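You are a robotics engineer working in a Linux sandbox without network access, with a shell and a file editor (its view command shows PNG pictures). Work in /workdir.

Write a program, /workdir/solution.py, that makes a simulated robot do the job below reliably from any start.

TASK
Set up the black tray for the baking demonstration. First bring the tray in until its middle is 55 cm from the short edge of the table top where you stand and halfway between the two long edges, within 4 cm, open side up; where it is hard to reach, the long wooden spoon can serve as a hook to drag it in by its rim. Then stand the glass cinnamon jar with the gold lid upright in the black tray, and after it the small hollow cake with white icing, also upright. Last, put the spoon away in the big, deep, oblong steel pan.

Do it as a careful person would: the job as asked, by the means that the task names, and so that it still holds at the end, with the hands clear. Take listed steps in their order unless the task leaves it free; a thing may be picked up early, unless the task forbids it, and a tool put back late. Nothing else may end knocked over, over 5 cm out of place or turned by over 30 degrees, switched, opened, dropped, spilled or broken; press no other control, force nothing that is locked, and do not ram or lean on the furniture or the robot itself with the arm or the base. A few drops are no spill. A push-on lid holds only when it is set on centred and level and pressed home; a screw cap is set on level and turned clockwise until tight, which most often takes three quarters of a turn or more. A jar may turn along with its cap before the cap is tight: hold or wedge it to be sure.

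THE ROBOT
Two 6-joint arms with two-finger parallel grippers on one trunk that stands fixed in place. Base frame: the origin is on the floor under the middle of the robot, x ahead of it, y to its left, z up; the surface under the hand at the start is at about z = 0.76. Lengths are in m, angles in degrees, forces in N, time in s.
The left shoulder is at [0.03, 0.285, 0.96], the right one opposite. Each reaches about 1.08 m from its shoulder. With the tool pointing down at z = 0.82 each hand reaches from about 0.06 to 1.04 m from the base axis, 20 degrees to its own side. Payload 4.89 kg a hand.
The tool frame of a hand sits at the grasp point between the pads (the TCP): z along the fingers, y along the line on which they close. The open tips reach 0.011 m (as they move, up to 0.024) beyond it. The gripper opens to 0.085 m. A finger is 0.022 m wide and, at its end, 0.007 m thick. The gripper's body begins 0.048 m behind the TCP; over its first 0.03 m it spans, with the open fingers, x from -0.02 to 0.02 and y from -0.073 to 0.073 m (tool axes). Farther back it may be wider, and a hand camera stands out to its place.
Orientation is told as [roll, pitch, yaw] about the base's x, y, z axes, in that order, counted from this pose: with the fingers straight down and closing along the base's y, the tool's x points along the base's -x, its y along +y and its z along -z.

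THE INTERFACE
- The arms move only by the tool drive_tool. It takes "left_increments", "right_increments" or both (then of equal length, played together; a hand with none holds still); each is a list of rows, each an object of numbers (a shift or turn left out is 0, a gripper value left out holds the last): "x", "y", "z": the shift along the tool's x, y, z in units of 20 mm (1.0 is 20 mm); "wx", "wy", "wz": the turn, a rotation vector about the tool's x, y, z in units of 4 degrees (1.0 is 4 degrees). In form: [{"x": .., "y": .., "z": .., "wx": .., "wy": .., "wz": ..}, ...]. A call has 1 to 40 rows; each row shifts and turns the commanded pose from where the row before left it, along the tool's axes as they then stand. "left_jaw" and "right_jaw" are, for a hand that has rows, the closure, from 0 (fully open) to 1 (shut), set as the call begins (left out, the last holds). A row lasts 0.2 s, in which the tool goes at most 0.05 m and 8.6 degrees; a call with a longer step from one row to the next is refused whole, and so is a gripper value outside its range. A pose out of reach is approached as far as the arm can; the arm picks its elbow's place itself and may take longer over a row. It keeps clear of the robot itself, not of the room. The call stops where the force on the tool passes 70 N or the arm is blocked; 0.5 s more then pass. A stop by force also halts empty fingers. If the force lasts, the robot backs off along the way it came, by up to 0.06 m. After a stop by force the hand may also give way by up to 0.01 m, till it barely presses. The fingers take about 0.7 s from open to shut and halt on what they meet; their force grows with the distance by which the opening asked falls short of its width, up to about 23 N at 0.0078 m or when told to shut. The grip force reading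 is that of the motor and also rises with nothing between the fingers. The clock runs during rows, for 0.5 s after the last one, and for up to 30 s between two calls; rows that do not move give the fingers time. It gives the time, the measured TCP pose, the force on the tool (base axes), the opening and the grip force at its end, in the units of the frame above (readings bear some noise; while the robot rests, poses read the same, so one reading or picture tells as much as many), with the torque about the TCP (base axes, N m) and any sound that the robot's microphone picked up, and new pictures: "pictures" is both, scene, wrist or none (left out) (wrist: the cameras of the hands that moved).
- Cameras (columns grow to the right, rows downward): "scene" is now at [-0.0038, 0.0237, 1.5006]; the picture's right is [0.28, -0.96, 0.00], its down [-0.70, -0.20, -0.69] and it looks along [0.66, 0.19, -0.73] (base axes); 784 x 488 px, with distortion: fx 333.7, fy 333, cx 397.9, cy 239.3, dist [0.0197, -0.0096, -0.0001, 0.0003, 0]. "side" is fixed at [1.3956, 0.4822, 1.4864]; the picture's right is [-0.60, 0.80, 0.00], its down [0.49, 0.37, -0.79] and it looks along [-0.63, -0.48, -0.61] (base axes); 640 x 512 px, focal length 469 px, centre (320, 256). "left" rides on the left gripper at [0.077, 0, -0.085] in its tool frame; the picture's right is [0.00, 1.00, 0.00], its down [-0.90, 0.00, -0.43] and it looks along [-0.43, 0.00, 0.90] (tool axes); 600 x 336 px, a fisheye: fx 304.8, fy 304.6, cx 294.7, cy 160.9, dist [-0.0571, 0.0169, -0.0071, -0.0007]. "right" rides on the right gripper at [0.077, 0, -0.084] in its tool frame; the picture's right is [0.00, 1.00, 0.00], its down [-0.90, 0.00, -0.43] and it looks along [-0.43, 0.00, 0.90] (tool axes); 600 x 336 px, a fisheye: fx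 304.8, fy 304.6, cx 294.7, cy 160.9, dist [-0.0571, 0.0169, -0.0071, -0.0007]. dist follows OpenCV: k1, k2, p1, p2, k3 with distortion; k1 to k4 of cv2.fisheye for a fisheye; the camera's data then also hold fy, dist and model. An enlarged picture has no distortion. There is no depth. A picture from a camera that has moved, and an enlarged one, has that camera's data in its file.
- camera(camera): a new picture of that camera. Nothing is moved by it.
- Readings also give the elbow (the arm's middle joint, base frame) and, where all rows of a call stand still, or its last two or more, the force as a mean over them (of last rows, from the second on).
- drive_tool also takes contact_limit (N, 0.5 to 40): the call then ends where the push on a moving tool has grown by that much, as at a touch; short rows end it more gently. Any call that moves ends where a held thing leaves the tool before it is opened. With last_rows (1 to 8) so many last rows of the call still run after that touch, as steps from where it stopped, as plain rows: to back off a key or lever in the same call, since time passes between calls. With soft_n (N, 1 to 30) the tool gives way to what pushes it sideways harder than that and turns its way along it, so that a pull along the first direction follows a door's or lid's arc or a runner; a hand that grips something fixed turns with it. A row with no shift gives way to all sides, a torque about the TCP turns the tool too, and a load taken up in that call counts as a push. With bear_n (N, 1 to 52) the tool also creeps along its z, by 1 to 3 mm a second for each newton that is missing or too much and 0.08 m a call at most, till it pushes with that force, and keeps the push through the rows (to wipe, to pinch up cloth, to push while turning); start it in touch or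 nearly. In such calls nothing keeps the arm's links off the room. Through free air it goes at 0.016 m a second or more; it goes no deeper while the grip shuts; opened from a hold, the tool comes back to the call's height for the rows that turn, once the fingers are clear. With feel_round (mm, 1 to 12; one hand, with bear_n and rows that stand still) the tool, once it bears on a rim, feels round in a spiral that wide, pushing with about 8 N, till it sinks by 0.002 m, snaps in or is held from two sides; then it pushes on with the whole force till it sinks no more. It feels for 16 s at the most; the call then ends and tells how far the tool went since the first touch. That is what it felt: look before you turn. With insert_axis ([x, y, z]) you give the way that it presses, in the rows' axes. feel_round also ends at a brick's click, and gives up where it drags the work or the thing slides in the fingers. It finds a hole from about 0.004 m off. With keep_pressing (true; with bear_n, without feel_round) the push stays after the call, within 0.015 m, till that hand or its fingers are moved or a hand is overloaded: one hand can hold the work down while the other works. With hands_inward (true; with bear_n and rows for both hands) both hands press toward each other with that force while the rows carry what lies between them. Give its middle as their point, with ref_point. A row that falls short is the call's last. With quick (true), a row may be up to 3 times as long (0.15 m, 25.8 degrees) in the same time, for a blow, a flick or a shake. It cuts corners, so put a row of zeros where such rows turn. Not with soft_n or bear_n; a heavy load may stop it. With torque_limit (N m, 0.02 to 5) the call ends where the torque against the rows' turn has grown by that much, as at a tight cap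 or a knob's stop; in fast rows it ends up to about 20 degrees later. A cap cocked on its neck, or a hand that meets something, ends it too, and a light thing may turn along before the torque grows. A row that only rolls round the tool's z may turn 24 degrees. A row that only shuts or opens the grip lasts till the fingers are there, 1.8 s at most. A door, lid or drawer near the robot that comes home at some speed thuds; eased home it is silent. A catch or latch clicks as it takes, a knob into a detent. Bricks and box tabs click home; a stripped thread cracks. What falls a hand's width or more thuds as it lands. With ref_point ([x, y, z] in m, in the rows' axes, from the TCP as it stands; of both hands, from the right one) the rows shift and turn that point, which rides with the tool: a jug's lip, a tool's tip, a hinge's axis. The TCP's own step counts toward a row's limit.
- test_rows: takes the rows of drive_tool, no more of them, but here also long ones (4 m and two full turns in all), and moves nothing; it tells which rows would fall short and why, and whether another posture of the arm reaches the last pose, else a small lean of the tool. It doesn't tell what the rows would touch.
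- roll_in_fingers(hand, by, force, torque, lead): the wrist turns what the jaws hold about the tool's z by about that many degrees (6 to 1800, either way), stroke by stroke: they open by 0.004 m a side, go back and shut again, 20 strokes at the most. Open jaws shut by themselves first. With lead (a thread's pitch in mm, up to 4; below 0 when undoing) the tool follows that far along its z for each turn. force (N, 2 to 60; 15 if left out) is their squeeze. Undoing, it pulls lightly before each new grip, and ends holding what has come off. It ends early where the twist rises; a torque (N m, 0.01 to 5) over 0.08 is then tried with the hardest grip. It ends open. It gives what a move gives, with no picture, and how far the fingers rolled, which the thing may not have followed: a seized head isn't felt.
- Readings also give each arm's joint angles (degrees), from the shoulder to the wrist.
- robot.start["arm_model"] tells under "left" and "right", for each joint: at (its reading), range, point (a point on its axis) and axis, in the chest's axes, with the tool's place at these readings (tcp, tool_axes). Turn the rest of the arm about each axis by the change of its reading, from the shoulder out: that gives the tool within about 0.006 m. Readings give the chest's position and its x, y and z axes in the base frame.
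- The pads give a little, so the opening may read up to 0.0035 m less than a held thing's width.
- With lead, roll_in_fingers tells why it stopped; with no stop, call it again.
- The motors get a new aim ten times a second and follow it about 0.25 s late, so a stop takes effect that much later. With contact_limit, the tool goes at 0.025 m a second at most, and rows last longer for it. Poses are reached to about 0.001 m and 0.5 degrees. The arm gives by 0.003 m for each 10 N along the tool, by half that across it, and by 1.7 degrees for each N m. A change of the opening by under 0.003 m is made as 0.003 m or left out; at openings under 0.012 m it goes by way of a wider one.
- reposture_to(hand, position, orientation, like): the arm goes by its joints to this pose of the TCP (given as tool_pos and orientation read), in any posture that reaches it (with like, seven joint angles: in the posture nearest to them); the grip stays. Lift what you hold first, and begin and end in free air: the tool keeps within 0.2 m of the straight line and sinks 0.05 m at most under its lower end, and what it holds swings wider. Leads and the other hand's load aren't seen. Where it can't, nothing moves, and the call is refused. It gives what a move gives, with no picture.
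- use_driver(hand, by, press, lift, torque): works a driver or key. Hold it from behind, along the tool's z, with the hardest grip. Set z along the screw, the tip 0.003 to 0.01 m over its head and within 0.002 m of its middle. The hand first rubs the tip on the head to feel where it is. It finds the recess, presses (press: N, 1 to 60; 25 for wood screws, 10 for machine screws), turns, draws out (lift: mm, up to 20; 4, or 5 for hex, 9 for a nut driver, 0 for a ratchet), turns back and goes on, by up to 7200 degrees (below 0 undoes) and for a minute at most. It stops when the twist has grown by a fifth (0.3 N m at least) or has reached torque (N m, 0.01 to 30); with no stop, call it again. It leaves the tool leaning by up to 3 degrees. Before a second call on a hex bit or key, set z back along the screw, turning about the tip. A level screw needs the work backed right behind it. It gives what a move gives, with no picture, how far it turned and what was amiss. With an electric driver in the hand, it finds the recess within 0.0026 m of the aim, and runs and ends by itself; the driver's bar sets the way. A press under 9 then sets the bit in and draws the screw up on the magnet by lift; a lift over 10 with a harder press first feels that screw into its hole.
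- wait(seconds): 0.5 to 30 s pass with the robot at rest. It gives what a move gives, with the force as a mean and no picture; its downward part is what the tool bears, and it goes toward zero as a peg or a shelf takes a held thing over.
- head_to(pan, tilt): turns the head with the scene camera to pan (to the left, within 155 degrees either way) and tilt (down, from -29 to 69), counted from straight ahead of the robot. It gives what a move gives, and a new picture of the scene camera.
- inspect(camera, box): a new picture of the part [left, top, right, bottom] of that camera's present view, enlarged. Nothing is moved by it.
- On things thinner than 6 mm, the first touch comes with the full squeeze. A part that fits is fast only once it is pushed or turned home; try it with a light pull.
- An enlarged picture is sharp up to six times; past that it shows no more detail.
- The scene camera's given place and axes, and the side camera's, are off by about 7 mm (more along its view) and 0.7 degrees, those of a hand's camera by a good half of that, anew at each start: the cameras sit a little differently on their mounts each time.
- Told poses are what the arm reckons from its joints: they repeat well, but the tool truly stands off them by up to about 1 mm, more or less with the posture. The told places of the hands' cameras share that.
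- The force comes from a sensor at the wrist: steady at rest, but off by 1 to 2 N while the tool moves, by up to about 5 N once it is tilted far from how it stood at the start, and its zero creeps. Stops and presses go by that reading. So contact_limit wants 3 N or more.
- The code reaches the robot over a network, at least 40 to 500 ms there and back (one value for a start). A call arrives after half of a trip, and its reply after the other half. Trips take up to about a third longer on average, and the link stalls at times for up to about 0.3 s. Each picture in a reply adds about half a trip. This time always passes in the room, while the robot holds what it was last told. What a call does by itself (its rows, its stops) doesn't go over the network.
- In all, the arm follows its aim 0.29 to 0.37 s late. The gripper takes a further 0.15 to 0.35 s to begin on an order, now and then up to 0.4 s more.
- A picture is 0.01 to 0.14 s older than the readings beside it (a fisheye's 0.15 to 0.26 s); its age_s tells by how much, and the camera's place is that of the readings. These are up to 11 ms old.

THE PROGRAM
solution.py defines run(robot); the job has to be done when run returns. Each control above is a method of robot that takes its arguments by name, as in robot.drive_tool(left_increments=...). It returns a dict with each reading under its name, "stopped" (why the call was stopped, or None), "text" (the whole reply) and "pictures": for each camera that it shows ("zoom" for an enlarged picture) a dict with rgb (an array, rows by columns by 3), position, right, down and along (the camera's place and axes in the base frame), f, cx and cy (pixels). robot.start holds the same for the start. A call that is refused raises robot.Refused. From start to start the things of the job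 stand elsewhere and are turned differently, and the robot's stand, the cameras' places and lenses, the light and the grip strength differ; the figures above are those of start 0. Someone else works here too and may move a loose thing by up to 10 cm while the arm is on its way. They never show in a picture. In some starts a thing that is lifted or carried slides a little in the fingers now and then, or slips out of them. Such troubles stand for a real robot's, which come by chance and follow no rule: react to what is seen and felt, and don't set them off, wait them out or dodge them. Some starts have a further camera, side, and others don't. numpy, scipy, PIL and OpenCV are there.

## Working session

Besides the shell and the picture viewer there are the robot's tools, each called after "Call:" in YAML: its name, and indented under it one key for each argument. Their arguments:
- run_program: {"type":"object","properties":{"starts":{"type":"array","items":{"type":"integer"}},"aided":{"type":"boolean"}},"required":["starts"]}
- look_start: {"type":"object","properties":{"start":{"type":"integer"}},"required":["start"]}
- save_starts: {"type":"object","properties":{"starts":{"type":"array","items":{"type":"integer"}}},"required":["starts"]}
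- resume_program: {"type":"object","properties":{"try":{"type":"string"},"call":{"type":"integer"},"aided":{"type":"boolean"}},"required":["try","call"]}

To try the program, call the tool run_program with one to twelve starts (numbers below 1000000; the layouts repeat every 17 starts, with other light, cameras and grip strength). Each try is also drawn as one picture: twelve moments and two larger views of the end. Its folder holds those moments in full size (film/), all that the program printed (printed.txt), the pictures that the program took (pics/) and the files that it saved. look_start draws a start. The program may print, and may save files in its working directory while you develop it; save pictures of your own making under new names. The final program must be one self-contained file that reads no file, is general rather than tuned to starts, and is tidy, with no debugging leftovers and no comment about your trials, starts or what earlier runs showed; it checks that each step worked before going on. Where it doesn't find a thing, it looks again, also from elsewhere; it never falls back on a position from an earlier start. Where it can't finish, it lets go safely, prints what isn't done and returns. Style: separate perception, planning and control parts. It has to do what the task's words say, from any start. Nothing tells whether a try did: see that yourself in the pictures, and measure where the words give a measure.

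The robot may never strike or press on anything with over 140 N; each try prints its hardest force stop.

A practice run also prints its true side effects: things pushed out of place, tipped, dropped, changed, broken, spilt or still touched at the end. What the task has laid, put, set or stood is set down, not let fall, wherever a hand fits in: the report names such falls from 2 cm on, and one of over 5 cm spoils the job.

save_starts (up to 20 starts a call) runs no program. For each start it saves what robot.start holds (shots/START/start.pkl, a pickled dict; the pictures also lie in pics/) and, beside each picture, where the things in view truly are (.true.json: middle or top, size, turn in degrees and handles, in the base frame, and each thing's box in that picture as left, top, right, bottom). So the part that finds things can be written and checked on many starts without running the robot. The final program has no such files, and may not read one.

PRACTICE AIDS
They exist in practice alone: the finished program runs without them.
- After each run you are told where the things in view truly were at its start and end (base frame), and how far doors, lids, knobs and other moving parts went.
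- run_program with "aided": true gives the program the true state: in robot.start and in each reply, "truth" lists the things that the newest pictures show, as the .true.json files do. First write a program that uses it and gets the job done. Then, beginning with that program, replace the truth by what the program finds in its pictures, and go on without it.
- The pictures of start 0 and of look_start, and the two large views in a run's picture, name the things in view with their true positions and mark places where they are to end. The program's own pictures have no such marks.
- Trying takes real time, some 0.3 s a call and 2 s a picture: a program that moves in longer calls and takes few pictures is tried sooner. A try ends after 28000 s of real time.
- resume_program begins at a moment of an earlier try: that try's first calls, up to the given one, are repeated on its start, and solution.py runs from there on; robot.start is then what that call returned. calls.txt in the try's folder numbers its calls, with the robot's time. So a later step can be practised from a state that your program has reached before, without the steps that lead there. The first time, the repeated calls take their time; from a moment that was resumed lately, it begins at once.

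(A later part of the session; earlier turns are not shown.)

```bash
cd /workdir; grep -n "" runs/013_start52/log.txt | awk -F: '$1>100' | cut -c1-230 | sed -n 1,110p
```

```text
101:  [67] drive_tool {left: 13, contact_limit: 5.0} t=183.9 p=[0.6601, -0.1396, 0.8273] w=0.0853 g=0.1 F=[-0.1, -0.3, 0.4]
102:  [68] drive_tool {left: 1, left_jaw: 1.0} t=186.3 p=[0.6599, -0.1396, 0.8278] w=0.0637 g=26.0 F=[-0.7, -0.4, 2.4]
103:      truth sealed cinnamon jar [0.66, -0.139, 0.807] -> [0.66, -0.139, 0.892] yaw -50.0 -50.0 tilt 0
104:  [69] drive_tool {left: 5} t=188.3 p=[0.6599, -0.1394, 0.9118] w=0.0637 g=25.4 F=[-0.7, -0.3, -2.3]
105:      truth sealed cinnamon jar [0.66, -0.139, 0.892] -> [0.731, 0.105, 0.892] yaw -50.0 -24.0 tilt 0
106:  [70] drive_tool {left: 12} t=191.7 p=[0.7311, 0.1047, 0.9121] w=0.0637 g=25.6 F=[0.2, -0.7, -2.0]
107:  [71] drive_tool {left: 1, pictures: wrist} t=192.9 p=[0.731, 0.1044, 0.9121] w=0.0637 g=25.4 F=[0.3, -0.5, -1.9]
108:FIND tray #71 reach 0.0 at [0.7944 0.1008 0.76  ] yaw -4.1 moved 3 score 0.61 share 0.52 err 0,-0 yaw -0 cpu 0.3
109:FIND tray #71 reach 0.12 at [0.8023 0.1005 0.76  ] yaw -4.0 moved 11 score 0.52 share 0.50 err 8,-1 yaw -0 cpu 0.4
110:  [72] drive_tool {left: 2} t=195.2 p=[0.7316, 0.1044, 0.9118] w=0.0637 g=25.6 F=[0.2, -0.6, -2.0]
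111:      truth sealed cinnamon jar [0.732, 0.105, 0.892] -> [0.731, 0.105, 0.826] yaw -24.0 -24.0 tilt 0
112:  [73] drive_tool {left: 15, contact_limit: 4.0} t=199.2 p=[0.7311, 0.1044, 0.8463] w=0.0637 g=25.7 F=[0.3, -0.2, -1.7]
113:      truth sealed cinnamon jar [0.731, 0.105, 0.826] -> [0.731, 0.104, 0.813] yaw -24.0 -24.0 tilt 0
114:  [74] drive_tool {left: 13, contact_limit: 3.0} t=202.4 p=[0.7313, 0.1043, 0.8331] w=0.0637 g=25.9 F=[0.4, -0.4, -2.2] STOP stopped in row 12 (left hand): the force on the tool changed by as much as was asked; the 
115:  [75] drive_tool {left: 1, left_jaw: 0.0} t=204.2 p=[0.7313, 0.1043, 0.8332] w=0.0853 g=0.1 F=[0.1, -0.2, -0.4]
116:  [76] drive_tool {left: 6} t=206.4 p=[0.7301, 0.1045, 0.933] w=0.0853 g=0.0 F=[-0.2, -0.4, -0.1]
117:  [77] drive_tool {left: 11, left_jaw: 0.0} t=209.6 p=[0.8177, 0.1463, 1.0466] w=0.0853 g=0.0 F=[0.0, -0.4, -0.5]
118:  [78] drive_tool {left: 1, pictures: wrist} t=210.8 p=[0.8176, 0.1462, 1.0468] w=0.0853 g=0.0 F=[-0.2, -0.6, -0.6]
119:FIND tray #78 reach 0.17 at [0.7919 0.1002 0.76  ] yaw -3.7 moved 0 score 0.74 share 0.92 err -2,-1 yaw 0 cpu 0.3
120:  [79] drive_tool {left: 4, left_jaw: 0.0} t=213.2 p=[0.7642, 0.1375, 0.9791] w=0.0853 g=0.1 F=[0.1, -0.4, -0.1]
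121:  [80] drive_tool {left: 1, pictures: wrist} t=214.3 p=[0.7643, 0.1374, 0.9792] w=0.0853 g=0.0 F=[0.2, -0.5, 0.0]
122:FIND jar #80 reach 0.17 at [0.7318 0.105  0.764 ] yaw 26.1 moved 1 score 0.76 share 1.00 err 1,1 yaw 0 cpu 0.0
123:  [81] drive_tool {left: 15, left_jaw: 0.0} t=218.6 p=[0.4586, 0.4791, 1.1627] w=0.0853 g=0.0 F=[0.1, -0.4, -0.3]
124:  [82] drive_tool {right: 20, right_jaw: 0.0} t=223.6 p=[1.0257, -0.2021, 0.9687] w=0.0853 g=0.0 F=[-0.4, 1.2, 0.5]
125:  [83] drive_tool {right: 1, pictures: wrist} t=224.7 p=[1.0257, -0.2023, 0.9686] w=0.0853 g=0.2 F=[-0.4, 1.4, 0.7]
126:FIND cake #83 reach 0.17 at [ 1.0651 -0.1774  0.76  ] yaw 0.2 moved 0 score 0.73 share 1.00 err 0,-0 yaw 0 cpu 0.0
127:  [84] drive_tool {right: 3, right_jaw: 0.0} t=226.8 p=[1.0099, -0.2097, 0.893] w=0.0853 g=0.0 F=[0.0, 1.5, 0.5]
128:  [85] drive_tool {right: 1, pictures: wrist} t=228.0 p=[1.0099, -0.2095, 0.8932] w=0.0853 g=0.1 F=[0.0, 1.5, 0.5]
129:FIND cake #85 reach 0.0 at [ 1.0649 -0.1779  0.76  ] yaw 0.2 moved 1 score 0.71 share 1.00 err -0,-1 yaw 0 cpu 0.0
130:FIND cake #85 reach 0.12 at [ 1.0649 -0.1779  0.76  ] yaw 0.2 moved 1 score 0.71 share 1.00 err -0,-1 yaw 0 cpu 0.0
131:  [86] drive_tool {right: 3} t=230.1 p=[1.0339, -0.1957, 0.8595] w=0.0853 g=0.1 F=[-0.3, 1.6, 0.3]
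132:  [87] drive_tool {right: 1, pictures: wrist} t=231.3 p=[1.0339, -0.1959, 0.8593] w=0.0853 g=0.2 F=[0.0, 1.9, 0.5]
133:FIND cake #87 reach 0.0 at [ 1.0649 -0.1778  0.76  ] yaw 0.2 moved 0 score 0.69 share 1.00 err -0,-1 yaw 0 cpu 0.0
134:FIND cake #87 reach 0.12 at [ 1.0649 -0.1778  0.76  ] yaw 0.2 moved 0 score 0.69 share 1.00 err -0,-1 yaw 0 cpu 0.0
135:  [88] drive_tool {right: 13, contact_limit: 5.0} t=235.2 p=[1.0642, -0.1777, 0.8175] w=0.0853 g=0.1 F=[-0.2, 1.8, 0.6]
136:  [89] drive_tool {right: 1, right_jaw: 0.247} t=236.7 p=[1.0643, -0.1778, 0.8176] w=0.064 g=0.2 F=[-0.3, 1.6, 0.5]
137:  [90] drive_tool {right: 1, right_jaw: 0.329} t=238.1 p=[1.0643, -0.1775, 0.8183] w=0.0559 g=1.3 F=[-0.8, 2.1, 0.8]
138:  [91] drive_tool {right: 1, right_jaw: 0.371} t=240.2 p=[1.0644, -0.1781, 0.8169] w=0.0543 g=0.3 F=[0.1, 1.6, 0.5] STOP stopped in row 1 (right hand): the held thing left the tool; the commanded pose is now the
139:  [92] drive_tool {right: 1, right_jaw: 0.371} t=241.4 p=[1.0645, -0.1778, 0.8173] w=0.0543 g=0.5 F=[0.0, 1.7, 0.7]
140:  [93] drive_tool {right: 1, right_jaw: 0.412} t=243.5 p=[1.0645, -0.1779, 0.8172] w=0.0548 g=2.0 F=[0.5, 1.7, 0.9] STOP stopped in row 1 (right hand): the held thing left the tool; the commanded pose is now the
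141:  [94] drive_tool {right: 1, right_jaw: 0.412} t=244.9 p=[1.0645, -0.1778, 0.8171] w=0.0537 g=0.1 F=[0.3, 1.4, 0.5] STOP stopped in row 1 (right hand): the held thing left the tool; the commanded pose is now the
142:  [95] drive_tool {right: 4} t=246.1 p=[1.0645, -0.1778, 0.8172] w=0.0508 g=1.4 F=[0.2, 1.5, 0.6] STOP stopped in row 3 (right hand): the held thing left the tool; the commanded pose is now the
143:  [96] drive_tool {right: 4} t=247.9 p=[1.0645, -0.1778, 0.8172] w=0.0508 g=1.8 F=[0.2, 1.4, 0.5]
144:  [97] drive_tool {right: 1, right_jaw: 0.449} t=250.0 p=[1.0645, -0.1778, 0.8173] w=0.0497 g=0.9 F=[0.1, 1.5, 0.5] STOP stopped in row 1 (right hand): the held thing left the tool; the commanded pose is now the
145:  [98] drive_tool {right: 1, right_jaw: 0.449} t=251.2 p=[1.0645, -0.1778, 0.8173] w=0.0467 g=2.8 F=[0.1, 1.3, 0.6]
146:      truth mini iced cake [1.065, -0.178, 0.804] -> [1.065, -0.178, 0.889] yaw -150.0 -150.0 tilt 0
147:  [99] drive_tool {right: 5} t=253.2 p=[1.0646, -0.1775, 0.9027] w=0.0467 g=2.5 F=[0.0, 1.7, -0.8]
148:      truth mini iced cake [1.065, -0.178, 0.889] -> [0.852, 0.096, 0.889] yaw -150.0 -94.0 tilt 0
149:  [100] drive_tool {right: 16} t=257.4 p=[0.8519, 0.096, 0.9024] w=0.0467 g=2.2 F=[-1.1, 1.8, -0.6]
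150:  [101] drive_tool {right: 1, pictures: wrist} t=258.6 p=[0.852, 0.0959, 0.9024] w=0.0467 g=1.5 F=[-1.3, 1.8, -0.6]
151:FIND tray #101 reach 0.0 at [0.7917 0.101  0.76  ] yaw -3.1 moved 1 score 0.64 share 0.48 err -2,-0 yaw 1 cpu 0.3
152:FIND tray #101 reach 0.12 at [0.7912 0.1008 0.76  ] yaw -3.3 moved 1 score 0.65 share 0.48 err -3,-0 yaw 1 cpu 0.1
153:  [102] drive_tool {right: 2} t=260.6 p=[0.8521, 0.0958, 0.9024] w=0.0467 g=2.2 F=[-1.2, 1.8, -0.4]
154:      truth mini iced cake [0.852, 0.096, 0.889] -> [0.853, 0.096, 0.823] yaw -94.0 -94.0 tilt 0
155:  [103] drive_tool {right: 15, contact_limit: 4.0} t=264.8 p=[0.8525, 0.0957, 0.8371] w=0.0467 g=1.7 F=[-1.1, 2.0, 0.2]
156:  [104] drive_tool {right: 4} t=266.6 p=[0.8525, 0.0957, 0.8371] w=0.0467 g=2.7 F=[-1.3, 2.3, 0.1]
157:      truth mini iced cake [0.853, 0.096, 0.823] -> [0.852, 0.096, 0.808] yaw -94.0 -94.0 tilt 0
158:  [105] drive_tool {right: 13, contact_limit: 3.0} t=270.1 p=[0.8518, 0.0959, 0.8214] w=0.0467 g=2.6 F=[-1.5, 2.4, 1.4] STOP stopped in row 13 (right hand): the force on the tool changed by as much as was asked; the
159:  [106] drive_tool {right: 1, right_jaw: 0.0} t=271.9 p=[0.8518, 0.0959, 0.8214] w=0.0853 g=0.0 F=[-1.3, 2.4, 0.4]
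160:  [107] drive_tool {right: 6} t=274.1 p=[0.8482, 0.0416, 0.9015] w=0.0853 g=0.1 F=[-0.8, 2.4, -0.1]
161:  [108] drive_tool {right: 6, right_jaw: 0.0} t=276.5 p=[0.7777, 0.0479, 1.0465] w=0.0853 g=0.1 F=[-0.8, 2.2, 0.2]
162:  [109] drive_tool {right: 1, pictures: wrist} t=277.7 p=[0.7777, 0.0482, 1.0462] w=0.0853 g=0.0 F=[-1.0, 2.2, 0.3]
163:FIND tray #109 reach 0.17 at [0.7916 0.101  0.76  ] yaw -3.6 moved 1 score 0.74 share 0.82 err -1,0 yaw 0 cpu 0.3
164:  [110] drive_tool {right: 4, right_jaw: 0.0} t=280.0 p=[0.728, 0.0885, 0.9848] w=0.0853 g=0.0 F=[-0.3, 1.6, 0.2]
165:  [111] drive_tool {right: 1, pictures: wrist} t=281.2 p=[0.7278, 0.0887, 0.9849] w=0.0853 g=0.0 F=[-0.3, 1.1, 0.4]
166:FIND jar #111 reach 0.17 at [0.732  0.1045 0.764 ] yaw 26.1 moved 1 score 0.77 share 1.00 err 1,0 yaw 0 cpu 0.0
167:  [112] drive_tool {right: 4, right_jaw: 0.0} t=283.2 p=[0.839, 0.0515, 0.973] w=0.0853 g=0.1 F=[-1.5, 1.8, 0.5]
168:  [113] drive_tool {right: 1, pictures: wrist} t=284.4 p=[0.8389, 0.0516, 0.9732] w=0.0853 g=0.1 F=[-1.4, 1.8, 0.3]
169:FIND cake #113 reach 0.17 at [0.8524 0.0957 0.764 ] yaw 56.0 moved 1 score 0.73 share 1.00 err 0,-0 yaw 0 cpu 0.0
170:  [114] drive_tool {right: 20, right_jaw: 0.0} t=289.7 p=[0.4566, -0.4791, 1.1616] w=0.0853 g=0.0 F=[-0.5, 0.8, 0.7]
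171:  [115] drive_tool {left: 15, left_jaw: 0.0} t=293.7 p=[0.4433, -0.0051, 1.0386] w=0.0853 g=0.0 F=[-0.6, -0.3, -0.3]
172:  [116] drive_tool {left: 1, pictures: wrist} t=294.9 p=[0.4434, -0.0051, 1.0387] w=0.0853 g=0.1 F=[-0.8, -0.4, -0.6]
173:FIND pan #116 reach 0.17 at [ 0.3997 -0.0304  0.76  ] yaw -90.1 moved 0 score 0.58 share 0.93 err -0,-0 yaw -0 cpu 0.4
174:  [117] drive_tool {left: 10, left_jaw: 0.0} t=298.5 p=[0.6201, 0.2755, 0.964] w=0.0853 g=0.1 F=[-1.0, -0.5, -0.8]
175:  [118] drive_tool {left: 1, pictures: wrist} t=299.7 p=[0.6201, 0.2754, 0.964] w=0.0853 g=0.0 F=[-1.2, -0.2, -0.6]
176:FIND spoon #118 reach 0.17 at [0.5786 0.2516 0.76  ] yaw -89.8 moved 1 score 0.58 share 0.93 err 1,2 yaw 0 cpu 1.0
177:  [119] drive_tool {left: 10, left_jaw: 0.647} t=303.9 p=[0.5776, 0.2401, 0.8858] w=0.03 g=0.0 F=[-0.2, -0.1, 0.2]
178:  [120] drive_tool {left: 1, pictures: wrist} t=305.1 p=[0.5776, 0.2399, 0.886] w=0.03 g=0.0 F=[-0.2, -0.2, 0.2]
179:FIND spoon #120 reach 0.0 at [0.5779 0.2499 0.76  ] yaw -90.1 moved 2 score 0.59 share 0.75 err -0,-0 yaw -0 cpu 0.3
180:FIND spoon #120 reach 0.12 at [0.5781 0.2499 0.76  ] yaw -90.1 moved 2 score 0.59 share 0.75 err 0,-0 yaw -0 cpu 0.4
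181:  [121] drive_tool {left: 3} t=307.6 p=[0.5782, 0.2376, 0.8405] w=0.03 g=0.0 F=[0.1, -0.1, -0.3]
182:  [122] drive_tool {left: 1, pictures: wrist} t=308.8 p=[0.5781, 0.2377, 0.8406] w=0.03 g=0.1 F=[0.1, 0.1, -0.2]
183:FIND spoon #122 reach 0.0 at [0.5779 0.2499 0.76  ] yaw -90.0 moved 0 score 0.62 share 0.74 err -0,-0 yaw -0 cpu 0.3
184:FIND spoon #122 reach 0.12 at [0.5778 0.2499 0.76  ] yaw -90.1 moved 0 score 0.62 share 0.74 err -0,-0 yaw -0 cpu 0.4
185:  [123] drive_tool {left: 13, contact_limit: 5.0} t=313.2 p=[0.5783, 0.2375, 0.7856] w=0.03 g=0.0 F=[-0.3, 0.1, -0.5]
186:  [124] drive_tool {left: 1, left_jaw: 1.0} t=314.8 p=[0.5783, 0.2375, 0.7856] w=0.0111 g=25.4 F=[-0.1, 0.1, -0.2]
187:      truth wooden spoon [0.578, 0.25, 0.768] -> [0.578, 0.25, 0.892] yaw -90.0 -90.0 tilt 1
188:  [125] drive_tool {left: 7} t=317.2 p=[0.5785, 0.2376, 0.9099] w=0.0111 g=26.2 F=[-0.2, -0.4, -0.8]
189:      truth wooden spoon [0.578, 0.25, 0.892] -> [0.399, -0.031, 0.893] yaw -90.0 -125.0 tilt 1
190:  [126] drive_tool {left: 15} t=321.2 p=[0.3925, -0.0408, 0.9106] w=0.0111 g=25.4 F=[0.3, -0.5, -0.9]
191:  [127] drive_tool {left: 1, pictures: wrist} t=322.4 p=[0.3927, -0.0407, 0.9107] w=0.0111 g=26.0 F=[0.6, -0.2, -0.8]
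192:FIND spoon #127 reach (0.03, 0.002) at [ 0.397  -0.0288  0.8852] yaw -123.2 moved 3 score 0.48 share 0.44 err -2,1 yaw 2 cpu 0.3
193:FIND pan #127 reach 0.0 at [ 0.3994 -0.0296  0.76  ] yaw -89.9 moved 1 score 0.63 share 0.53 err -1,0 yaw 0 cpu 0.4
194:FIND pan #127 reach 0.12 at [ 0.3996 -0.0299  0.76  ] yaw -89.8 moved 1 score 0.62 share 0.53 err -0,0 yaw 0 cpu 0.2
195:  [128] drive_tool {left: 2} t=324.9 p=[0.3927, -0.0397, 0.9108] w=0.0111 g=26.1 F=[0.3, 0.2, -0.9]
196:      truth wooden spoon [0.4, -0.03, 0.893] -> [0.399, -0.03, 0.79] yaw -125.0 -125.0 tilt 2
197:  [129] drive_tool {left: 22, contact_limit: 4.0} t=330.3 p=[0.3926, -0.0399, 0.8073] w=0.0111 g=25.7 F=[-0.4, -0.1, -0.2]
198:      truth wooden spoon [0.399, -0.03, 0.79] -> [0.4, -0.03, 0.776] yaw -125.0 -125.0 tilt 2
199:  [130] drive_tool {left: 13, contact_limit: 3.0} t=333.7 p=[0.3929, -0.0399, 0.7933] w=0.0111 g=25.6 F=[0.3, -0.5, 0.1] STOP stopped in row 13 (left hand): the force on the tool changed by as much as was asked; the 
200:  [131] drive_tool {left: 1, left_jaw: 0.647} t=335.3 p=[0.3929, -0.0399, 0.7933] w=0.03 g=0.1 F=[-0.1, -0.5, -0.1]
201:  [132] drive_tool {left: 8} t=337.9 p=[0.3922, -0.0399, 0.9385] w=0.03 g=0.0 F=[0.3, -0.5, -0.8]
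202:  [133] drive_tool {left: 13, left_jaw: 0.0} t=341.5 p=[0.7654, 0.1454, 1.0478] w=0.0853 g=0.0 F=[1.2, 0.0, -0.2]
203:  [134] drive_tool {left: 1, pictures: wrist} t=342.7 p=[0.7655, 0.1455, 1.0478] w=0.0853 g=0.0 F=[1.0, 0.3, -0.5]
204:FIND tray #134 reach 0.17 at [0.7923 0.1004 0.76  ] yaw -3.9 moved 1 score 0.74 share 0.95 err -1,-1 yaw 0 cpu 0.3
205:  [135] drive_tool {left: 4, left_jaw: 0.0} t=344.9 p=[0.7227, 0.119, 0.9838] w=0.0853 g=0.1 F=[0.7, 0.4, 0.2]
206:  [136] drive_tool {left: 1, pictures: wrist} t=346.1 p=[0.723, 0.1192, 0.9838] w=0.0853 g=0.0 F=[0.6, 0.4, 0.3]
207:FIND jar #136 reach 0.17 at [0.7315 0.104  0.764 ] yaw 26.1 moved 1 score 0.79 share 1.00 err 0,-0 yaw 0 cpu 0.0
208:  [137] drive_tool {left: 4, left_jaw: 0.0} t=348.2 p=[0.8293, 0.1357, 0.9742] w=0.0853 g=0.1 F=[0.9, 0.4, -0.1]
209:  [138] drive_tool {left: 1, pictures: wrist} t=349.3 p=[0.8293, 0.1357, 0.9742] w=0.0853 g=0.3 F=[0.8, 0.5, 0.1]
210:FIND cake #138 reach 0.17 at [0.8522 0.0955 0.764 ] yaw 56.0 moved 0 score 0.72 share 1.00 err 0,-0 yaw 0 cpu 0.0
```

```bash
cd /workdir; grep -n "cake\|PRINT" runs/013_start63/log.txt | cut -c1-200 | head -40
```

```text
40:FIND cake #28 reach (0.55, 0.33) at [ 1.1234 -0.3771  0.76  ] yaw 0.1 moved 414 score 0.57 share 1.00 err 24,-26 yaw 0 cpu 0.0
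43:FIND cake #30 reach 0.17 at [ 1.0983 -0.3506  0.76  ] yaw 0.1 moved 36 score 0.71 share 1.00 err -1,0 yaw 0 cpu 0.0
125:FIND cake #81 reach 0.17 at [ 1.0984 -0.3513  0.76  ] yaw 0.1 moved 1 score 0.72 share 1.00 err -1,-0 yaw 0 cpu 0.0
128:FIND cake #83 reach 0.0 at [ 1.0984 -0.3506  0.76  ] yaw 0.1 moved 1 score 0.70 share 1.00 err -1,0 yaw 0 cpu 0.0
129:FIND cake #83 reach 0.12 at [ 1.0984 -0.3506  0.76  ] yaw 0.1 moved 1 score 0.70 share 1.00 err -1,0 yaw 0 cpu 0.0
132:FIND cake #85 reach 0.0 at [ 1.0985 -0.3507  0.76  ] yaw 0.1 moved 0 score 0.68 share 1.00 err -1,0 yaw 0 cpu 0.0
133:FIND cake #85 reach 0.12 at [ 1.0985 -0.3507  0.76  ] yaw 0.1 moved 0 score 0.68 share 1.00 err -1,0 yaw 0 cpu 0.0
140:      truth mini iced cake [1.1, -0.351, 0.802] -> [1.101, -0.35, 0.813] yaw -18.0 -15.0 tilt 1
142:      truth mini iced cake [1.101, -0.35, 0.813] -> [1.102, -0.35, 0.802] yaw -15.0 -14.0 tilt 0
153:PRINT Trouble: the cake slipped out of the fingers. Looking again.
162:FIND cake #108 reach 0.17 at [ 1.1022 -0.3488  0.76  ] yaw 0.0 moved 5 score 0.71 share 1.00 err 0,1 yaw 0 cpu 0.0
165:FIND cake #110 reach 0.0 at [ 1.1019 -0.3488  0.76  ] yaw 0.0 moved 0 score 0.71 share 1.00 err -0,1 yaw 0 cpu 0.0
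166:FIND cake #110 reach 0.12 at [ 1.1019 -0.3488  0.76  ] yaw 0.0 moved 0 score 0.71 share 1.00 err -0,1 yaw 0 cpu 0.0
169:FIND cake #112 reach 0.0 at [ 1.102  -0.3488  0.76  ] yaw 0.0 moved 0 score 0.70 share 1.00 err -0,1 yaw 0 cpu 0.0
170:FIND cake #112 reach 0.12 at [ 1.102  -0.3488  0.76  ] yaw 0.0 moved 0 score 0.70 share 1.00 err -0,1 yaw 0 cpu 0.0
176:      truth mini iced cake [1.102, -0.349, 0.802] -> [1.101, -0.35, 0.927] yaw -13.0 -13.0 tilt 0
180:      truth mini iced cake [1.101, -0.35, 0.927] -> [1.101, -0.35, 0.887] yaw -13.0 -13.0 tilt 4
182:      truth mini iced cake [1.101, -0.35, 0.887] -> [1.177, -0.343, 0.788] yaw -13.0 -87.0 tilt 90
189:PRINT Trouble: the cake slipped out of the fingers. Looking again.
198:FIND cake #133 reach 0.17 at [ 0.9628 -0.2258  0.76  ] yaw 0.0 moved 186 score 0.26 share 1.00 err -214,117 yaw 0 cpu 0.0
201:FIND cake #135 reach (0.55, 0.33) at [ 0.747  -0.1142  0.76  ] yaw 0.0 moved 114 score 0.38 share 1.00 err -430,229 yaw 0 cpu 0.1
204:FIND cake #137 reach 0.17 at [0.8957 0.0624 0.764 ] yaw 0.0 moved 231 score 0.29 share 1.00 err -281,405 yaw 0 cpu 0.0
207:FIND cake #139 reach 0.17 at [ 0.3183 -0.1532  0.767 ] yaw 0.0 moved 134 score 0.28 share 0.82 err -859,190 yaw 0 cpu 0.0
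210:FIND cake #141 reach 0.17 at [0.3143 0.0786 0.76  ] yaw 0.0 moved 130 score 0.23 share 1.00 err -863,422 yaw 0 cpu 0.0
213:FIND cake #143 reach 0.17 at [ 0.7545 -0.1847  0.76  ] yaw 0.0 moved 50 score 0.19 share 1.00 err -423,158 yaw 0 cpu 0.0
216:FIND cake #145 reach 0.17 at [0.7349 0.077  0.76  ] yaw 0.0 moved 42 score 0.15 share 1.00 err -442,420 yaw 0 cpu 0.0
219:FIND cake #147 reach 0.17 at [ 0.8616 -0.1445  0.76  ] yaw 0.0 moved 135 score 0.16 share 1.00 err -315,199 yaw 0 cpu 0.0
222:FIND cake #149 reach 0.17 at [0.9148 0.0826 0.76  ] yaw 0.0 moved 71 score 0.23 share 1.00 err -262,426 yaw 0 cpu 0.0
225:FIND cake #151 reach 0.17 at [ 1.4081 -0.121   0.76  ] yaw 0.0 moved 180 score 0.22 share 1.00 err 231,222 yaw 0 cpu 0.0
226:PRINT Trouble: the cake wasn't found. Looking again.
235:FIND cake #157 reach 0.17 at [ 0.9637 -0.2259  0.76  ] yaw 0.0 moved 185 score 0.26 share 1.00 err -213,117 yaw 0 cpu 0.0
238:FIND cake #159 reach (0.55, 0.33) at [ 0.7469 -0.1143  0.76  ] yaw 0.0 moved 114 score 0.37 share 1.00 err -430,229 yaw 0 cpu 0.1
241:FIND cake #161 reach 0.17 at [0.8963 0.0628 0.764 ] yaw 0.0 moved 232 score 0.30 share 1.00 err -281,406 yaw 0 cpu 0.0
244:FIND cake #163 reach 0.17 at [ 0.3178 -0.1531  0.767 ] yaw 0.0 moved 135 score 0.25 share 0.85 err -859,190 yaw 0 cpu 0.0
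247:FIND cake #165 reach 0.17 at [0.3152 0.0793 0.76  ] yaw 0.0 moved 129 score 0.22 share 1.00 err -862,422 yaw 0 cpu 0.0
250:FIND cake #167 reach 0.17 at [ 0.7554 -0.185   0.76  ] yaw 0.0 moved 51 score 0.19 share 1.00 err -422,158 yaw 0 cpu 0.0
253:FIND cake #169 reach 0.17 at [0.7333 0.0879 0.76  ] yaw 0.0 moved 33 score 0.15 share 1.00 err -444,431 yaw 0 cpu 0.0
256:FIND cake #171 reach 0.17 at [ 0.8623 -0.1442  0.76  ] yaw 0.0 moved 135 score 0.17 share 1.00 err -315,199 yaw 0 cpu 0.0
259:FIND cake #173 reach 0.17 at [0.9157 0.0819 0.76  ] yaw 0.0 moved 71 score 0.22 share 1.00 err -261,425 yaw 0 cpu 0.0
262:FIND cake #175 reach 0.17 at [ 1.4083 -0.1211  0.76  ] yaw 0.0 moved 180 score 0.22 share 1.00 err 231,222 yaw 0 cpu 0.0
```

```bash
cd /workdir; sed -n 126,197p runs/013_start63/log.txt | cut -c1-260
```

```text
  [82] drive_tool {right: 4, right_jaw: 0.0} t=195.9 p=[1.039, -0.3754, 0.8933] w=0.0851 g=0.1 F=[0.4, 0.4, -0.8]
  [83] drive_tool {right: 1, pictures: wrist} t=197.0 p=[1.039, -0.3755, 0.8931] w=0.0851 g=0.2 F=[0.3, 0.1, -0.8]
FIND cake #83 reach 0.0 at [ 1.0984 -0.3506  0.76  ] yaw 0.1 moved 1 score 0.70 share 1.00 err -1,0 yaw 0 cpu 0.0
FIND cake #83 reach 0.12 at [ 1.0984 -0.3506  0.76  ] yaw 0.1 moved 1 score 0.70 share 1.00 err -1,0 yaw 0 cpu 0.0
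  [84] drive_tool {right: 3} t=198.7 p=[1.0657, -0.3645, 0.8592] w=0.0851 g=0.2 F=[0.5, 0.4, -0.3]
  [85] drive_tool {right: 1, pictures: wrist} t=199.7 p=[1.0656, -0.3645, 0.8593] w=0.0851 g=0.0 F=[0.4, 0.3, -0.4]
FIND cake #85 reach 0.0 at [ 1.0985 -0.3507  0.76  ] yaw 0.1 moved 0 score 0.68 share 1.00 err -1,0 yaw 0 cpu 0.0
FIND cake #85 reach 0.12 at [ 1.0985 -0.3507  0.76  ] yaw 0.1 moved 0 score 0.68 share 1.00 err -1,0 yaw 0 cpu 0.0
  [86] drive_tool {right: 13, contact_limit: 5.0} t=203.4 p=[1.0985, -0.3511, 0.8167] w=0.0851 g=0.2 F=[0.3, 0.2, -0.9]
  [87] drive_tool {right: 1, right_jaw: 0.247} t=204.8 p=[1.0985, -0.351, 0.8168] w=0.0643 g=0.0 F=[0.4, 0.3, -0.9]
  [88] drive_tool {right: 1, right_jaw: 0.329} t=206.1 p=[1.0985, -0.351, 0.8169] w=0.0579 g=0.5 F=[0.1, 0.5, -0.5]
  [89] drive_tool {right: 1, right_jaw: 0.371} t=208.2 p=[1.0983, -0.3512, 0.8172] w=0.0547 g=0.8 F=[0.6, 0.5, -1.0] STOP stopped in row 1 (right hand): the held thing left the tool; the commanded pose is now the
  [90] drive_tool {right: 1, right_jaw: 0.371} t=209.8 p=[1.0984, -0.3514, 0.8178] w=0.0504 g=12.1 F=[0.8, 0.3, -0.3]
  [91] drive_tool {right: 1, right_jaw: 0.412} t=211.1 p=[1.0982, -0.3516, 0.8178] w=0.0504 g=5.1 F=[-0.1, -0.6, 0.8]
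      truth mini iced cake [1.1, -0.351, 0.802] -> [1.101, -0.35, 0.813] yaw -18.0 -15.0 tilt 1
  [92] drive_tool {right: 7} t=212.3 p=[1.0981, -0.351, 0.8375] w=0.052 g=7.0 F=[0.6, 0.1, -1.2] STOP stopped in row 2 (right hand): the held thing left the tool; the commanded pose is now the
      truth mini iced cake [1.101, -0.35, 0.813] -> [1.102, -0.35, 0.802] yaw -15.0 -14.0 tilt 0
  [93] drive_tool {right: 6} t=213.6 p=[1.098, -0.3513, 0.8963] w=0.0496 g=0.1 F=[0.6, 0.5, -0.7] STOP stopped in row 4 (right hand): the held thing left the tool; the commanded pose is now the
  [94] drive_tool {right: 4} t=215.3 p=[1.0981, -0.3513, 0.8961] w=0.0496 g=0.1 F=[0.7, 0.5, -0.8]
  [95] drive_tool {right: 4} t=217.0 p=[1.0981, -0.3513, 0.8961] w=0.0496 g=0.0 F=[0.6, 0.4, -0.8]
  [96] drive_tool {right: 1, right_jaw: 0.449} t=218.6 p=[1.0981, -0.3513, 0.8961] w=0.0467 g=0.1 F=[0.8, 0.6, -0.8]
  [97] drive_tool {right: 1, right_jaw: 0.487} t=220.3 p=[1.0981, -0.3513, 0.8961] w=0.0435 g=0.1 F=[0.6, 0.5, -0.9]
  [98] drive_tool {right: 1, right_jaw: 0.525} t=222.2 p=[1.0981, -0.3513, 0.8961] w=0.0408 g=0.1 F=[0.6, 0.5, -0.8]
  [99] drive_tool {right: 4} t=223.8 p=[1.0981, -0.3513, 0.8961] w=0.0408 g=0.1 F=[0.6, 0.5, -1.0]
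  [100] drive_tool {right: 4} t=225.5 p=[1.0981, -0.3513, 0.8961] w=0.0408 g=0.0 F=[0.8, 0.5, -0.8]
  [101] drive_tool {right: 1, right_jaw: 0.0} t=227.3 p=[1.0981, -0.3513, 0.8961] w=0.0848 g=0.0 F=[0.6, 0.4, -0.7]
  [102] drive_tool {right: 6} t=229.4 p=[1.0474, -0.3719, 0.9762] w=0.0848 g=0.0 F=[0.8, 0.8, -1.0]
PRINT Trouble: the cake slipped out of the fingers. Looking again.
  [103] drive_tool {right: 11, right_jaw: 0.0} t=232.5 p=[0.8358, -0.0543, 1.0524] w=0.0848 g=0.0 F=[-0.1, 0.4, -0.1]
  [104] drive_tool {right: 1, pictures: wrist} t=233.6 p=[0.8357, -0.0544, 1.0524] w=0.0848 g=0.0 F=[0.0, 0.4, -0.2]
FIND tray #104 reach 0.17 at [ 0.841  -0.0495  0.76  ] yaw -83.3 moved 0 score 0.76 share 0.96 err -2,1 yaw -0 cpu 0.3
  [105] drive_tool {right: 4, right_jaw: 0.0} t=235.7 p=[0.8357, -0.118, 0.9841] w=0.0848 g=0.1 F=[-0.3, 0.8, -0.3]
  [106] drive_tool {right: 1, pictures: wrist} t=236.7 p=[0.8357, -0.1176, 0.9842] w=0.0848 g=0.1 F=[0.0, 1.0, -0.3]
FIND jar #106 reach 0.17 at [ 0.8492 -0.1074  0.764 ] yaw 0.0 moved 2 score 0.66 share 1.00 err 0,2 yaw 0 cpu 0.0
  [107] drive_tool {right: 10, right_jaw: 0.0} t=239.9 p=[1.0542, -0.3635, 0.9686] w=0.0848 g=0.0 F=[0.1, 0.1, -0.4]
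  [108] drive_tool {right: 1, pictures: wrist} t=241.0 p=[1.0543, -0.3638, 0.9683] w=0.0848 g=0.1 F=[0.0, -0.1, -0.3]
FIND cake #108 reach 0.17 at [ 1.1022 -0.3488  0.76  ] yaw 0.0 moved 5 score 0.71 share 1.00 err 0,1 yaw 0 cpu 0.0
  [109] drive_tool {right: 3, right_jaw: 0.0} t=243.1 p=[1.0419, -0.3726, 0.8939] w=0.0848 g=0.1 F=[0.6, 0.5, -0.4]
  [110] drive_tool {right: 1, pictures: wrist} t=244.1 p=[1.042, -0.3728, 0.8938] w=0.0848 g=0.1 F=[0.6, 0.4, -0.4]
FIND cake #110 reach 0.0 at [ 1.1019 -0.3488  0.76  ] yaw 0.0 moved 0 score 0.71 share 1.00 err -0,1 yaw 0 cpu 0.0
FIND cake #110 reach 0.12 at [ 1.1019 -0.3488  0.76  ] yaw 0.0 moved 0 score 0.71 share 1.00 err -0,1 yaw 0 cpu 0.0
  [111] drive_tool {right: 3} t=245.8 p=[1.0691, -0.3624, 0.8591] w=0.0848 g=0.1 F=[0.4, 0.3, -0.4]
  [112] drive_tool {right: 1, pictures: wrist} t=246.8 p=[1.0692, -0.3626, 0.8589] w=0.0848 g=0.0 F=[0.2, 0.2, -0.7]
FIND cake #112 reach 0.0 at [ 1.102  -0.3488  0.76  ] yaw 0.0 moved 0 score 0.70 share 1.00 err -0,1 yaw 0 cpu 0.0
FIND cake #112 reach 0.12 at [ 1.102  -0.3488  0.76  ] yaw 0.0 moved 0 score 0.70 share 1.00 err -0,1 yaw 0 cpu 0.0
  [113] drive_tool {right: 12, contact_limit: 5.0} t=250.2 p=[1.1021, -0.3486, 0.8168] w=0.0848 g=0.1 F=[0.2, 0.0, -1.1]
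  [114] drive_tool {right: 1, right_jaw: 0.247} t=251.7 p=[1.1021, -0.3487, 0.8167] w=0.064 g=0.0 F=[0.1, 0.2, -1.1]
  [115] drive_tool {right: 1, right_jaw: 0.329} t=253.1 p=[1.1021, -0.3486, 0.8167] w=0.0568 g=0.1 F=[0.1, 0.1, -1.0]
  [116] drive_tool {right: 1, right_jaw: 0.371} t=254.8 p=[1.102, -0.3488, 0.817] w=0.0531 g=1.4 F=[0.0, -0.3, -0.4]
  [117] drive_tool {right: 1, right_jaw: 0.412} t=256.3 p=[1.102, -0.3489, 0.8172] w=0.0504 g=2.6 F=[0.0, -0.1, -0.3]
      truth mini iced cake [1.102, -0.349, 0.802] -> [1.101, -0.35, 0.927] yaw -13.0 -13.0 tilt 0
  [118] drive_tool {right: 7} t=258.5 p=[1.1013, -0.3499, 0.9416] w=0.0504 g=1.9 F=[0.6, 0.5, -1.1]
  [119] drive_tool {right: 4} t=260.2 p=[1.1013, -0.3499, 0.9413] w=0.0504 g=1.8 F=[0.5, 0.4, -1.4]
  [120] drive_tool {right: 4} t=261.8 p=[1.1013, -0.3499, 0.9413] w=0.0504 g=1.8 F=[0.6, 0.3, -1.2]
      truth mini iced cake [1.101, -0.35, 0.927] -> [1.101, -0.35, 0.887] yaw -13.0 -13.0 tilt 4
  [121] drive_tool {right: 1, right_jaw: 0.449} t=264.0 p=[1.1014, -0.3499, 0.9411] w=0.0525 g=0.2 F=[0.6, 0.6, -0.8]
      truth mini iced cake [1.101, -0.35, 0.887] -> [1.177, -0.343, 0.788] yaw -13.0 -87.0 tilt 90
  [122] drive_tool {right: 1, right_jaw: 0.487} t=265.1 p=[1.1014, -0.35, 0.9412] w=0.044 g=0.1 F=[0.6, 0.1, -0.9]
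  [123] drive_tool {right: 1, right_jaw: 0.525} t=266.8 p=[1.1014, -0.35, 0.9413] w=0.0408 g=0.0 F=[0.6, 0.4, -1.1]
  [124] drive_tool {right: 4} t=268.5 p=[1.1014, -0.35, 0.9413] w=0.0408 g=0.2 F=[0.7, 0.5, -1.1]
  [125] drive_tool {right: 4} t=270.1 p=[1.1014, -0.35, 0.9413] w=0.0408 g=0.1 F=[0.4, 0.3, -1.1]
  [126] drive_tool {right: 1, right_jaw: 0.0} t=271.8 p=[1.1014, -0.35, 0.9413] w=0.0851 g=0.0 F=[0.6, 0.4, -0.9]
  [127] drive_tool {right: 6} t=273.9 p=[1.0512, -0.371, 1.0218] w=0.0851 g=0.1 F=[0.5, 0.6, -1.3]
PRINT Trouble: the cake slipped out of the fingers. Looking again.
  [128] drive_tool {right: 11, right_jaw: 0.0} t=277.0 p=[0.8349, -0.0551, 1.0526] w=0.0851 g=0.1 F=[0.3, 0.5, -0.6]
  [129] drive_tool {right: 1, pictures: wrist} t=278.1 p=[0.8354, -0.0555, 1.0525] w=0.0851 g=0.1 F=[0.1, 0.4, -0.3]
FIND tray #129 reach 0.17 at [ 0.8409 -0.0492  0.76  ] yaw -83.3 moved 0 score 0.76 share 0.96 err -2,1 yaw -0 cpu 0.3
  [130] drive_tool {right: 4, right_jaw: 0.0} t=280.2 p=[0.8379, -0.1189, 0.9845] w=0.0851 g=0.0 F=[0.1, 1.2, -0.3]
  [131] drive_tool {right: 1, pictures: wrist} t=281.2 p=[0.8379, -0.1189, 0.9845] w=0.0851 g=0.0 F=[0.0, 1.2, -0.6]
FIND jar #131 reach 0.17 at [ 0.849  -0.1074  0.764 ] yaw 0.0 moved 0 score 0.66 share 1.00 err -0,2 yaw 0 cpu 0.0
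  [132] drive_tool {right: 10, right_jaw: 0.0} t=284.4 p=[1.0353, -0.3881, 0.9603] w=0.0851 g=0.0 F=[0.5, 0.8, -0.8]
  [133] drive_tool {right: 1, pictures: wrist} t=285.5 p=[1.0353, -0.388, 0.9602] w=0.0851 g=0.0 F=[0.4, 1.0, -0.7]
```

```bash
cd /workdir; for d in runs/01[1-3]_*; do echo "== $d"; grep -E "jaw: 0\.(247|329|371|412|449|487|525)" -A0 $d/log.txt | sed -E 's/.*jaw: ([0-9.]+).* w=([0-9.]+) g=([-0-9.]+) F=\[[^]]*\]( STOP)?.*/\1:\2,\3\4/' | tr '\n' ' '; echo; done
```

```text
== runs/011_start43
0.247:0.0641,0.0 0.329:0.0576,0.8 0.371:0.054,1.5 0.412:0.0508,3.0 
== runs/011_start44
0.247:0.0644,0.1 0.329:0.0576,0.8 0.371:0.054,1.4 0.412:0.0507,3.3 
== runs/011_start45
0.247:0.0644,0.0 0.329:0.0577,0.7 0.371:0.0526,1.4 0.412:0.0507,2.8 
== runs/011_start46
0.247:0.0644,0.0 0.329:0.0576,0.4 0.371:0.0524,2.7 0.412:0.0504,3.4 
== runs/011_start47
0.247:0.064,0.1 0.329:0.0576,0.2 0.371:0.054,1.1 0.412:0.0512,3.5 
== runs/011_start48

== runs/011_start49
0.247:0.0645,0.0 0.329:0.0577,0.7 0.371:0.0541,1.6 0.412:0.0507,2.9 
== runs/011_start50
0.247:0.0641,0.1 0.329:0.0571,0.5 0.371:0.0535,1.6 0.412:0.0504,3.1 
== runs/012_start44
0.247:0.0644,0.0 0.329:0.0576,0.9 0.371:0.054,2.0 0.412:0.0507,3.0 
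== runs/012_start48
0.247:0.0644,0.1 0.329:0.0578,1.1 0.371:0.0535,2.7 0.412:0.0512,4.3 
== runs/012_start51
0.247:0.064,0.0 0.329:0.058,1.7 0.371:0.0544,1.6 0.412:0.0508,5.7 
== runs/012_start52
0.247:0.064,0.1 0.329:0.0559,1.5 0.371:0.0529,2.2 0.412:0.0505,3.7 
== runs/012_start53
0.247:0.064,0.0 0.329:0.0572,0.0 0.371:0.0539,1.6 0.412:0.0508,2.2 
== runs/012_start54
0.247:0.0639,0.0 0.329:0.0577,1.2 0.371:0.0527,2.5 0.412:0.0524,5.8 STOP 0.412:0.0515,3.5 
== runs/012_start55
0.247:0.0645,0.0 0.329:0.0577,0.8 0.371:0.0549,2.3 STOP 0.371:0.0536,0.8 STOP 0.412:0.0499,3.9 -- 0.247:0.0645,0.0 0.329:0.0577,0.4 0.371:0.0528,1.2 0.412:0.0497,3.6 -- 0.247:0.0645,0.1 0.329:0.0572,0.2 0.371:0.0536,1.4 0.412:0.0497,3.1 -- 0.247:0.0645,0.0 0.329:0.0572,0.1 0.371:0.0528,1.9 0.412:0.0499,3.4 -- 0.247:0.0645,0.0 0.329:0.0572,0.3 0.371:0.0533,2.4 0.412:0.052,5.7 STOP 0.412:0.0504,1.5 STOP -- 0.247:0.0645,0.0 0.329:0.0572,0.0 0.371:0.0536,1.3 0.412:0.0507,1.1 STOP 0.412:0.0512,1.4 -- 0.247:0.064,0.1 0.329:0.0567,0.1 0.371:0.0541,0.8 0.412:0.0489,2.8 -- 0.247:0.0645,0.0 0.329:0.0572,0.0 0.371:0.0536,0.5 0.412:0.0507,1.6 STOP 0.412:0.0507,1.8 -- 0.247:0.0645,0.0 0.329:0.0572,0.0 0.371:0.0536,0.2 0.412:0.0507,1.5 STOP 0.412:0.0507,1.4 
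== runs/012_start56
0.247:0.064,0.2 0.329:0.0575,1.6 0.371:0.0532,2.7 0.412:0.0508,4.5 
== runs/012_start57
0.247:0.0644,0.0 0.329:0.0577,0.8 0.371:0.0531,2.0 0.412:0.0508,4.1 
== runs/012_start58
0.247:0.0645,0.2 0.329:0.0577,0.6 0.371:0.0533,2.1 0.412:0.0507,4.1 
== runs/012_start59
0.247:0.0639,0.0 0.329:0.0573,1.0 0.371:0.0524,2.5 0.412:0.0505,4.2 
== runs/012_start60
0.247:0.0644,0.1 0.329:0.0672,0.0 STOP 0.329:0.0563,1.8 0.371:0.0532,3.2 0.412:0.0508,5.1 
== runs/013_start52
0.247:0.064,0.2 0.329:0.0559,1.3 0.371:0.0543,0.3 STOP 0.371:0.0543,0.5 0.412:0.0548,2.0 STOP 0.412:0.0537,0.1 STOP -- 0.449:0.0497,0.9 STOP 0.449:0.0467,2.8 
== runs/013_start55
0.247:0.0645,0.1 0.329:0.0577,0.1 0.371:0.0533,2.4 0.412:0.0512,9.0 STOP 0.412:0.0507,1.1 STOP -- 0.449:0.0468,3.6 
== runs/013_start61
0.247:0.0644,0.1 0.329:0.0577,0.3 0.371:0.054,1.5 STOP 0.371:0.054,1.5 0.412:0.0493,4.0 
== runs/013_start62
0.247:0.064,0.1 0.329:0.0573,0.1 0.371:0.0624,1.9 STOP 0.371:0.0538,1.1 0.412:0.0491,4.0 
== runs/013_start63
0.247:0.0643,0.0 0.329:0.0579,0.5 0.371:0.0547,0.8 STOP 0.371:0.0504,12.1 0.412:0.0504,5.1 -- 0.449:0.0467,0.1 0.487:0.0435,0.1 0.525:0.0408,0.1 -- 0.247:0.064,0.0 0.329:0.0568,0.1 0.371:0.0531,1.4 0.412:0.0504,2.6 -- 0.449:0.0525,0.2 -- 0.487:0.044,0.1 0.525:0.0408,0.0 
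== runs/013_start64
0.247:0.0641,0.2 0.329:0.0577,0.2 0.371:0.0557,1.5 STOP 0.371:0.0635,0.1 0.412:0.0493,4.1 
== runs/013_start65
0.247:0.0637,0.1 0.329:0.0572,1.0 STOP 0.329:0.0572,0.5 0.371:0.0544,2.3 0.412:0.0518,3.9 
== runs/013_start66
0.247:0.064,0.2 0.329:0.0576,0.5 0.371:0.0537,1.7 0.412:0.0508,3.1 
== runs/013_start67
0.247:0.0641,0.0 0.329:0.0577,1.2 0.371:0.054,2.3 0.412:0.0512,3.2 
== runs/013_start68
0.247:0.0641,0.1 0.329:0.0571,1.3 0.371:0.054,2.6 0.412:0.0507,3.4 
== runs/013_start69
0.247:0.0639,0.0 0.329:0.0577,1.1 0.371:0.0549,1.1 STOP 0.371:0.0549,0.7 0.412:0.0512,3.3 
== runs/013_start70
0.247:0.064,0.1 0.329:0.0572,0.5 0.371:0.0547,0.0 STOP 0.371:0.0536,1.0 0.412:0.0496,3.2 
```

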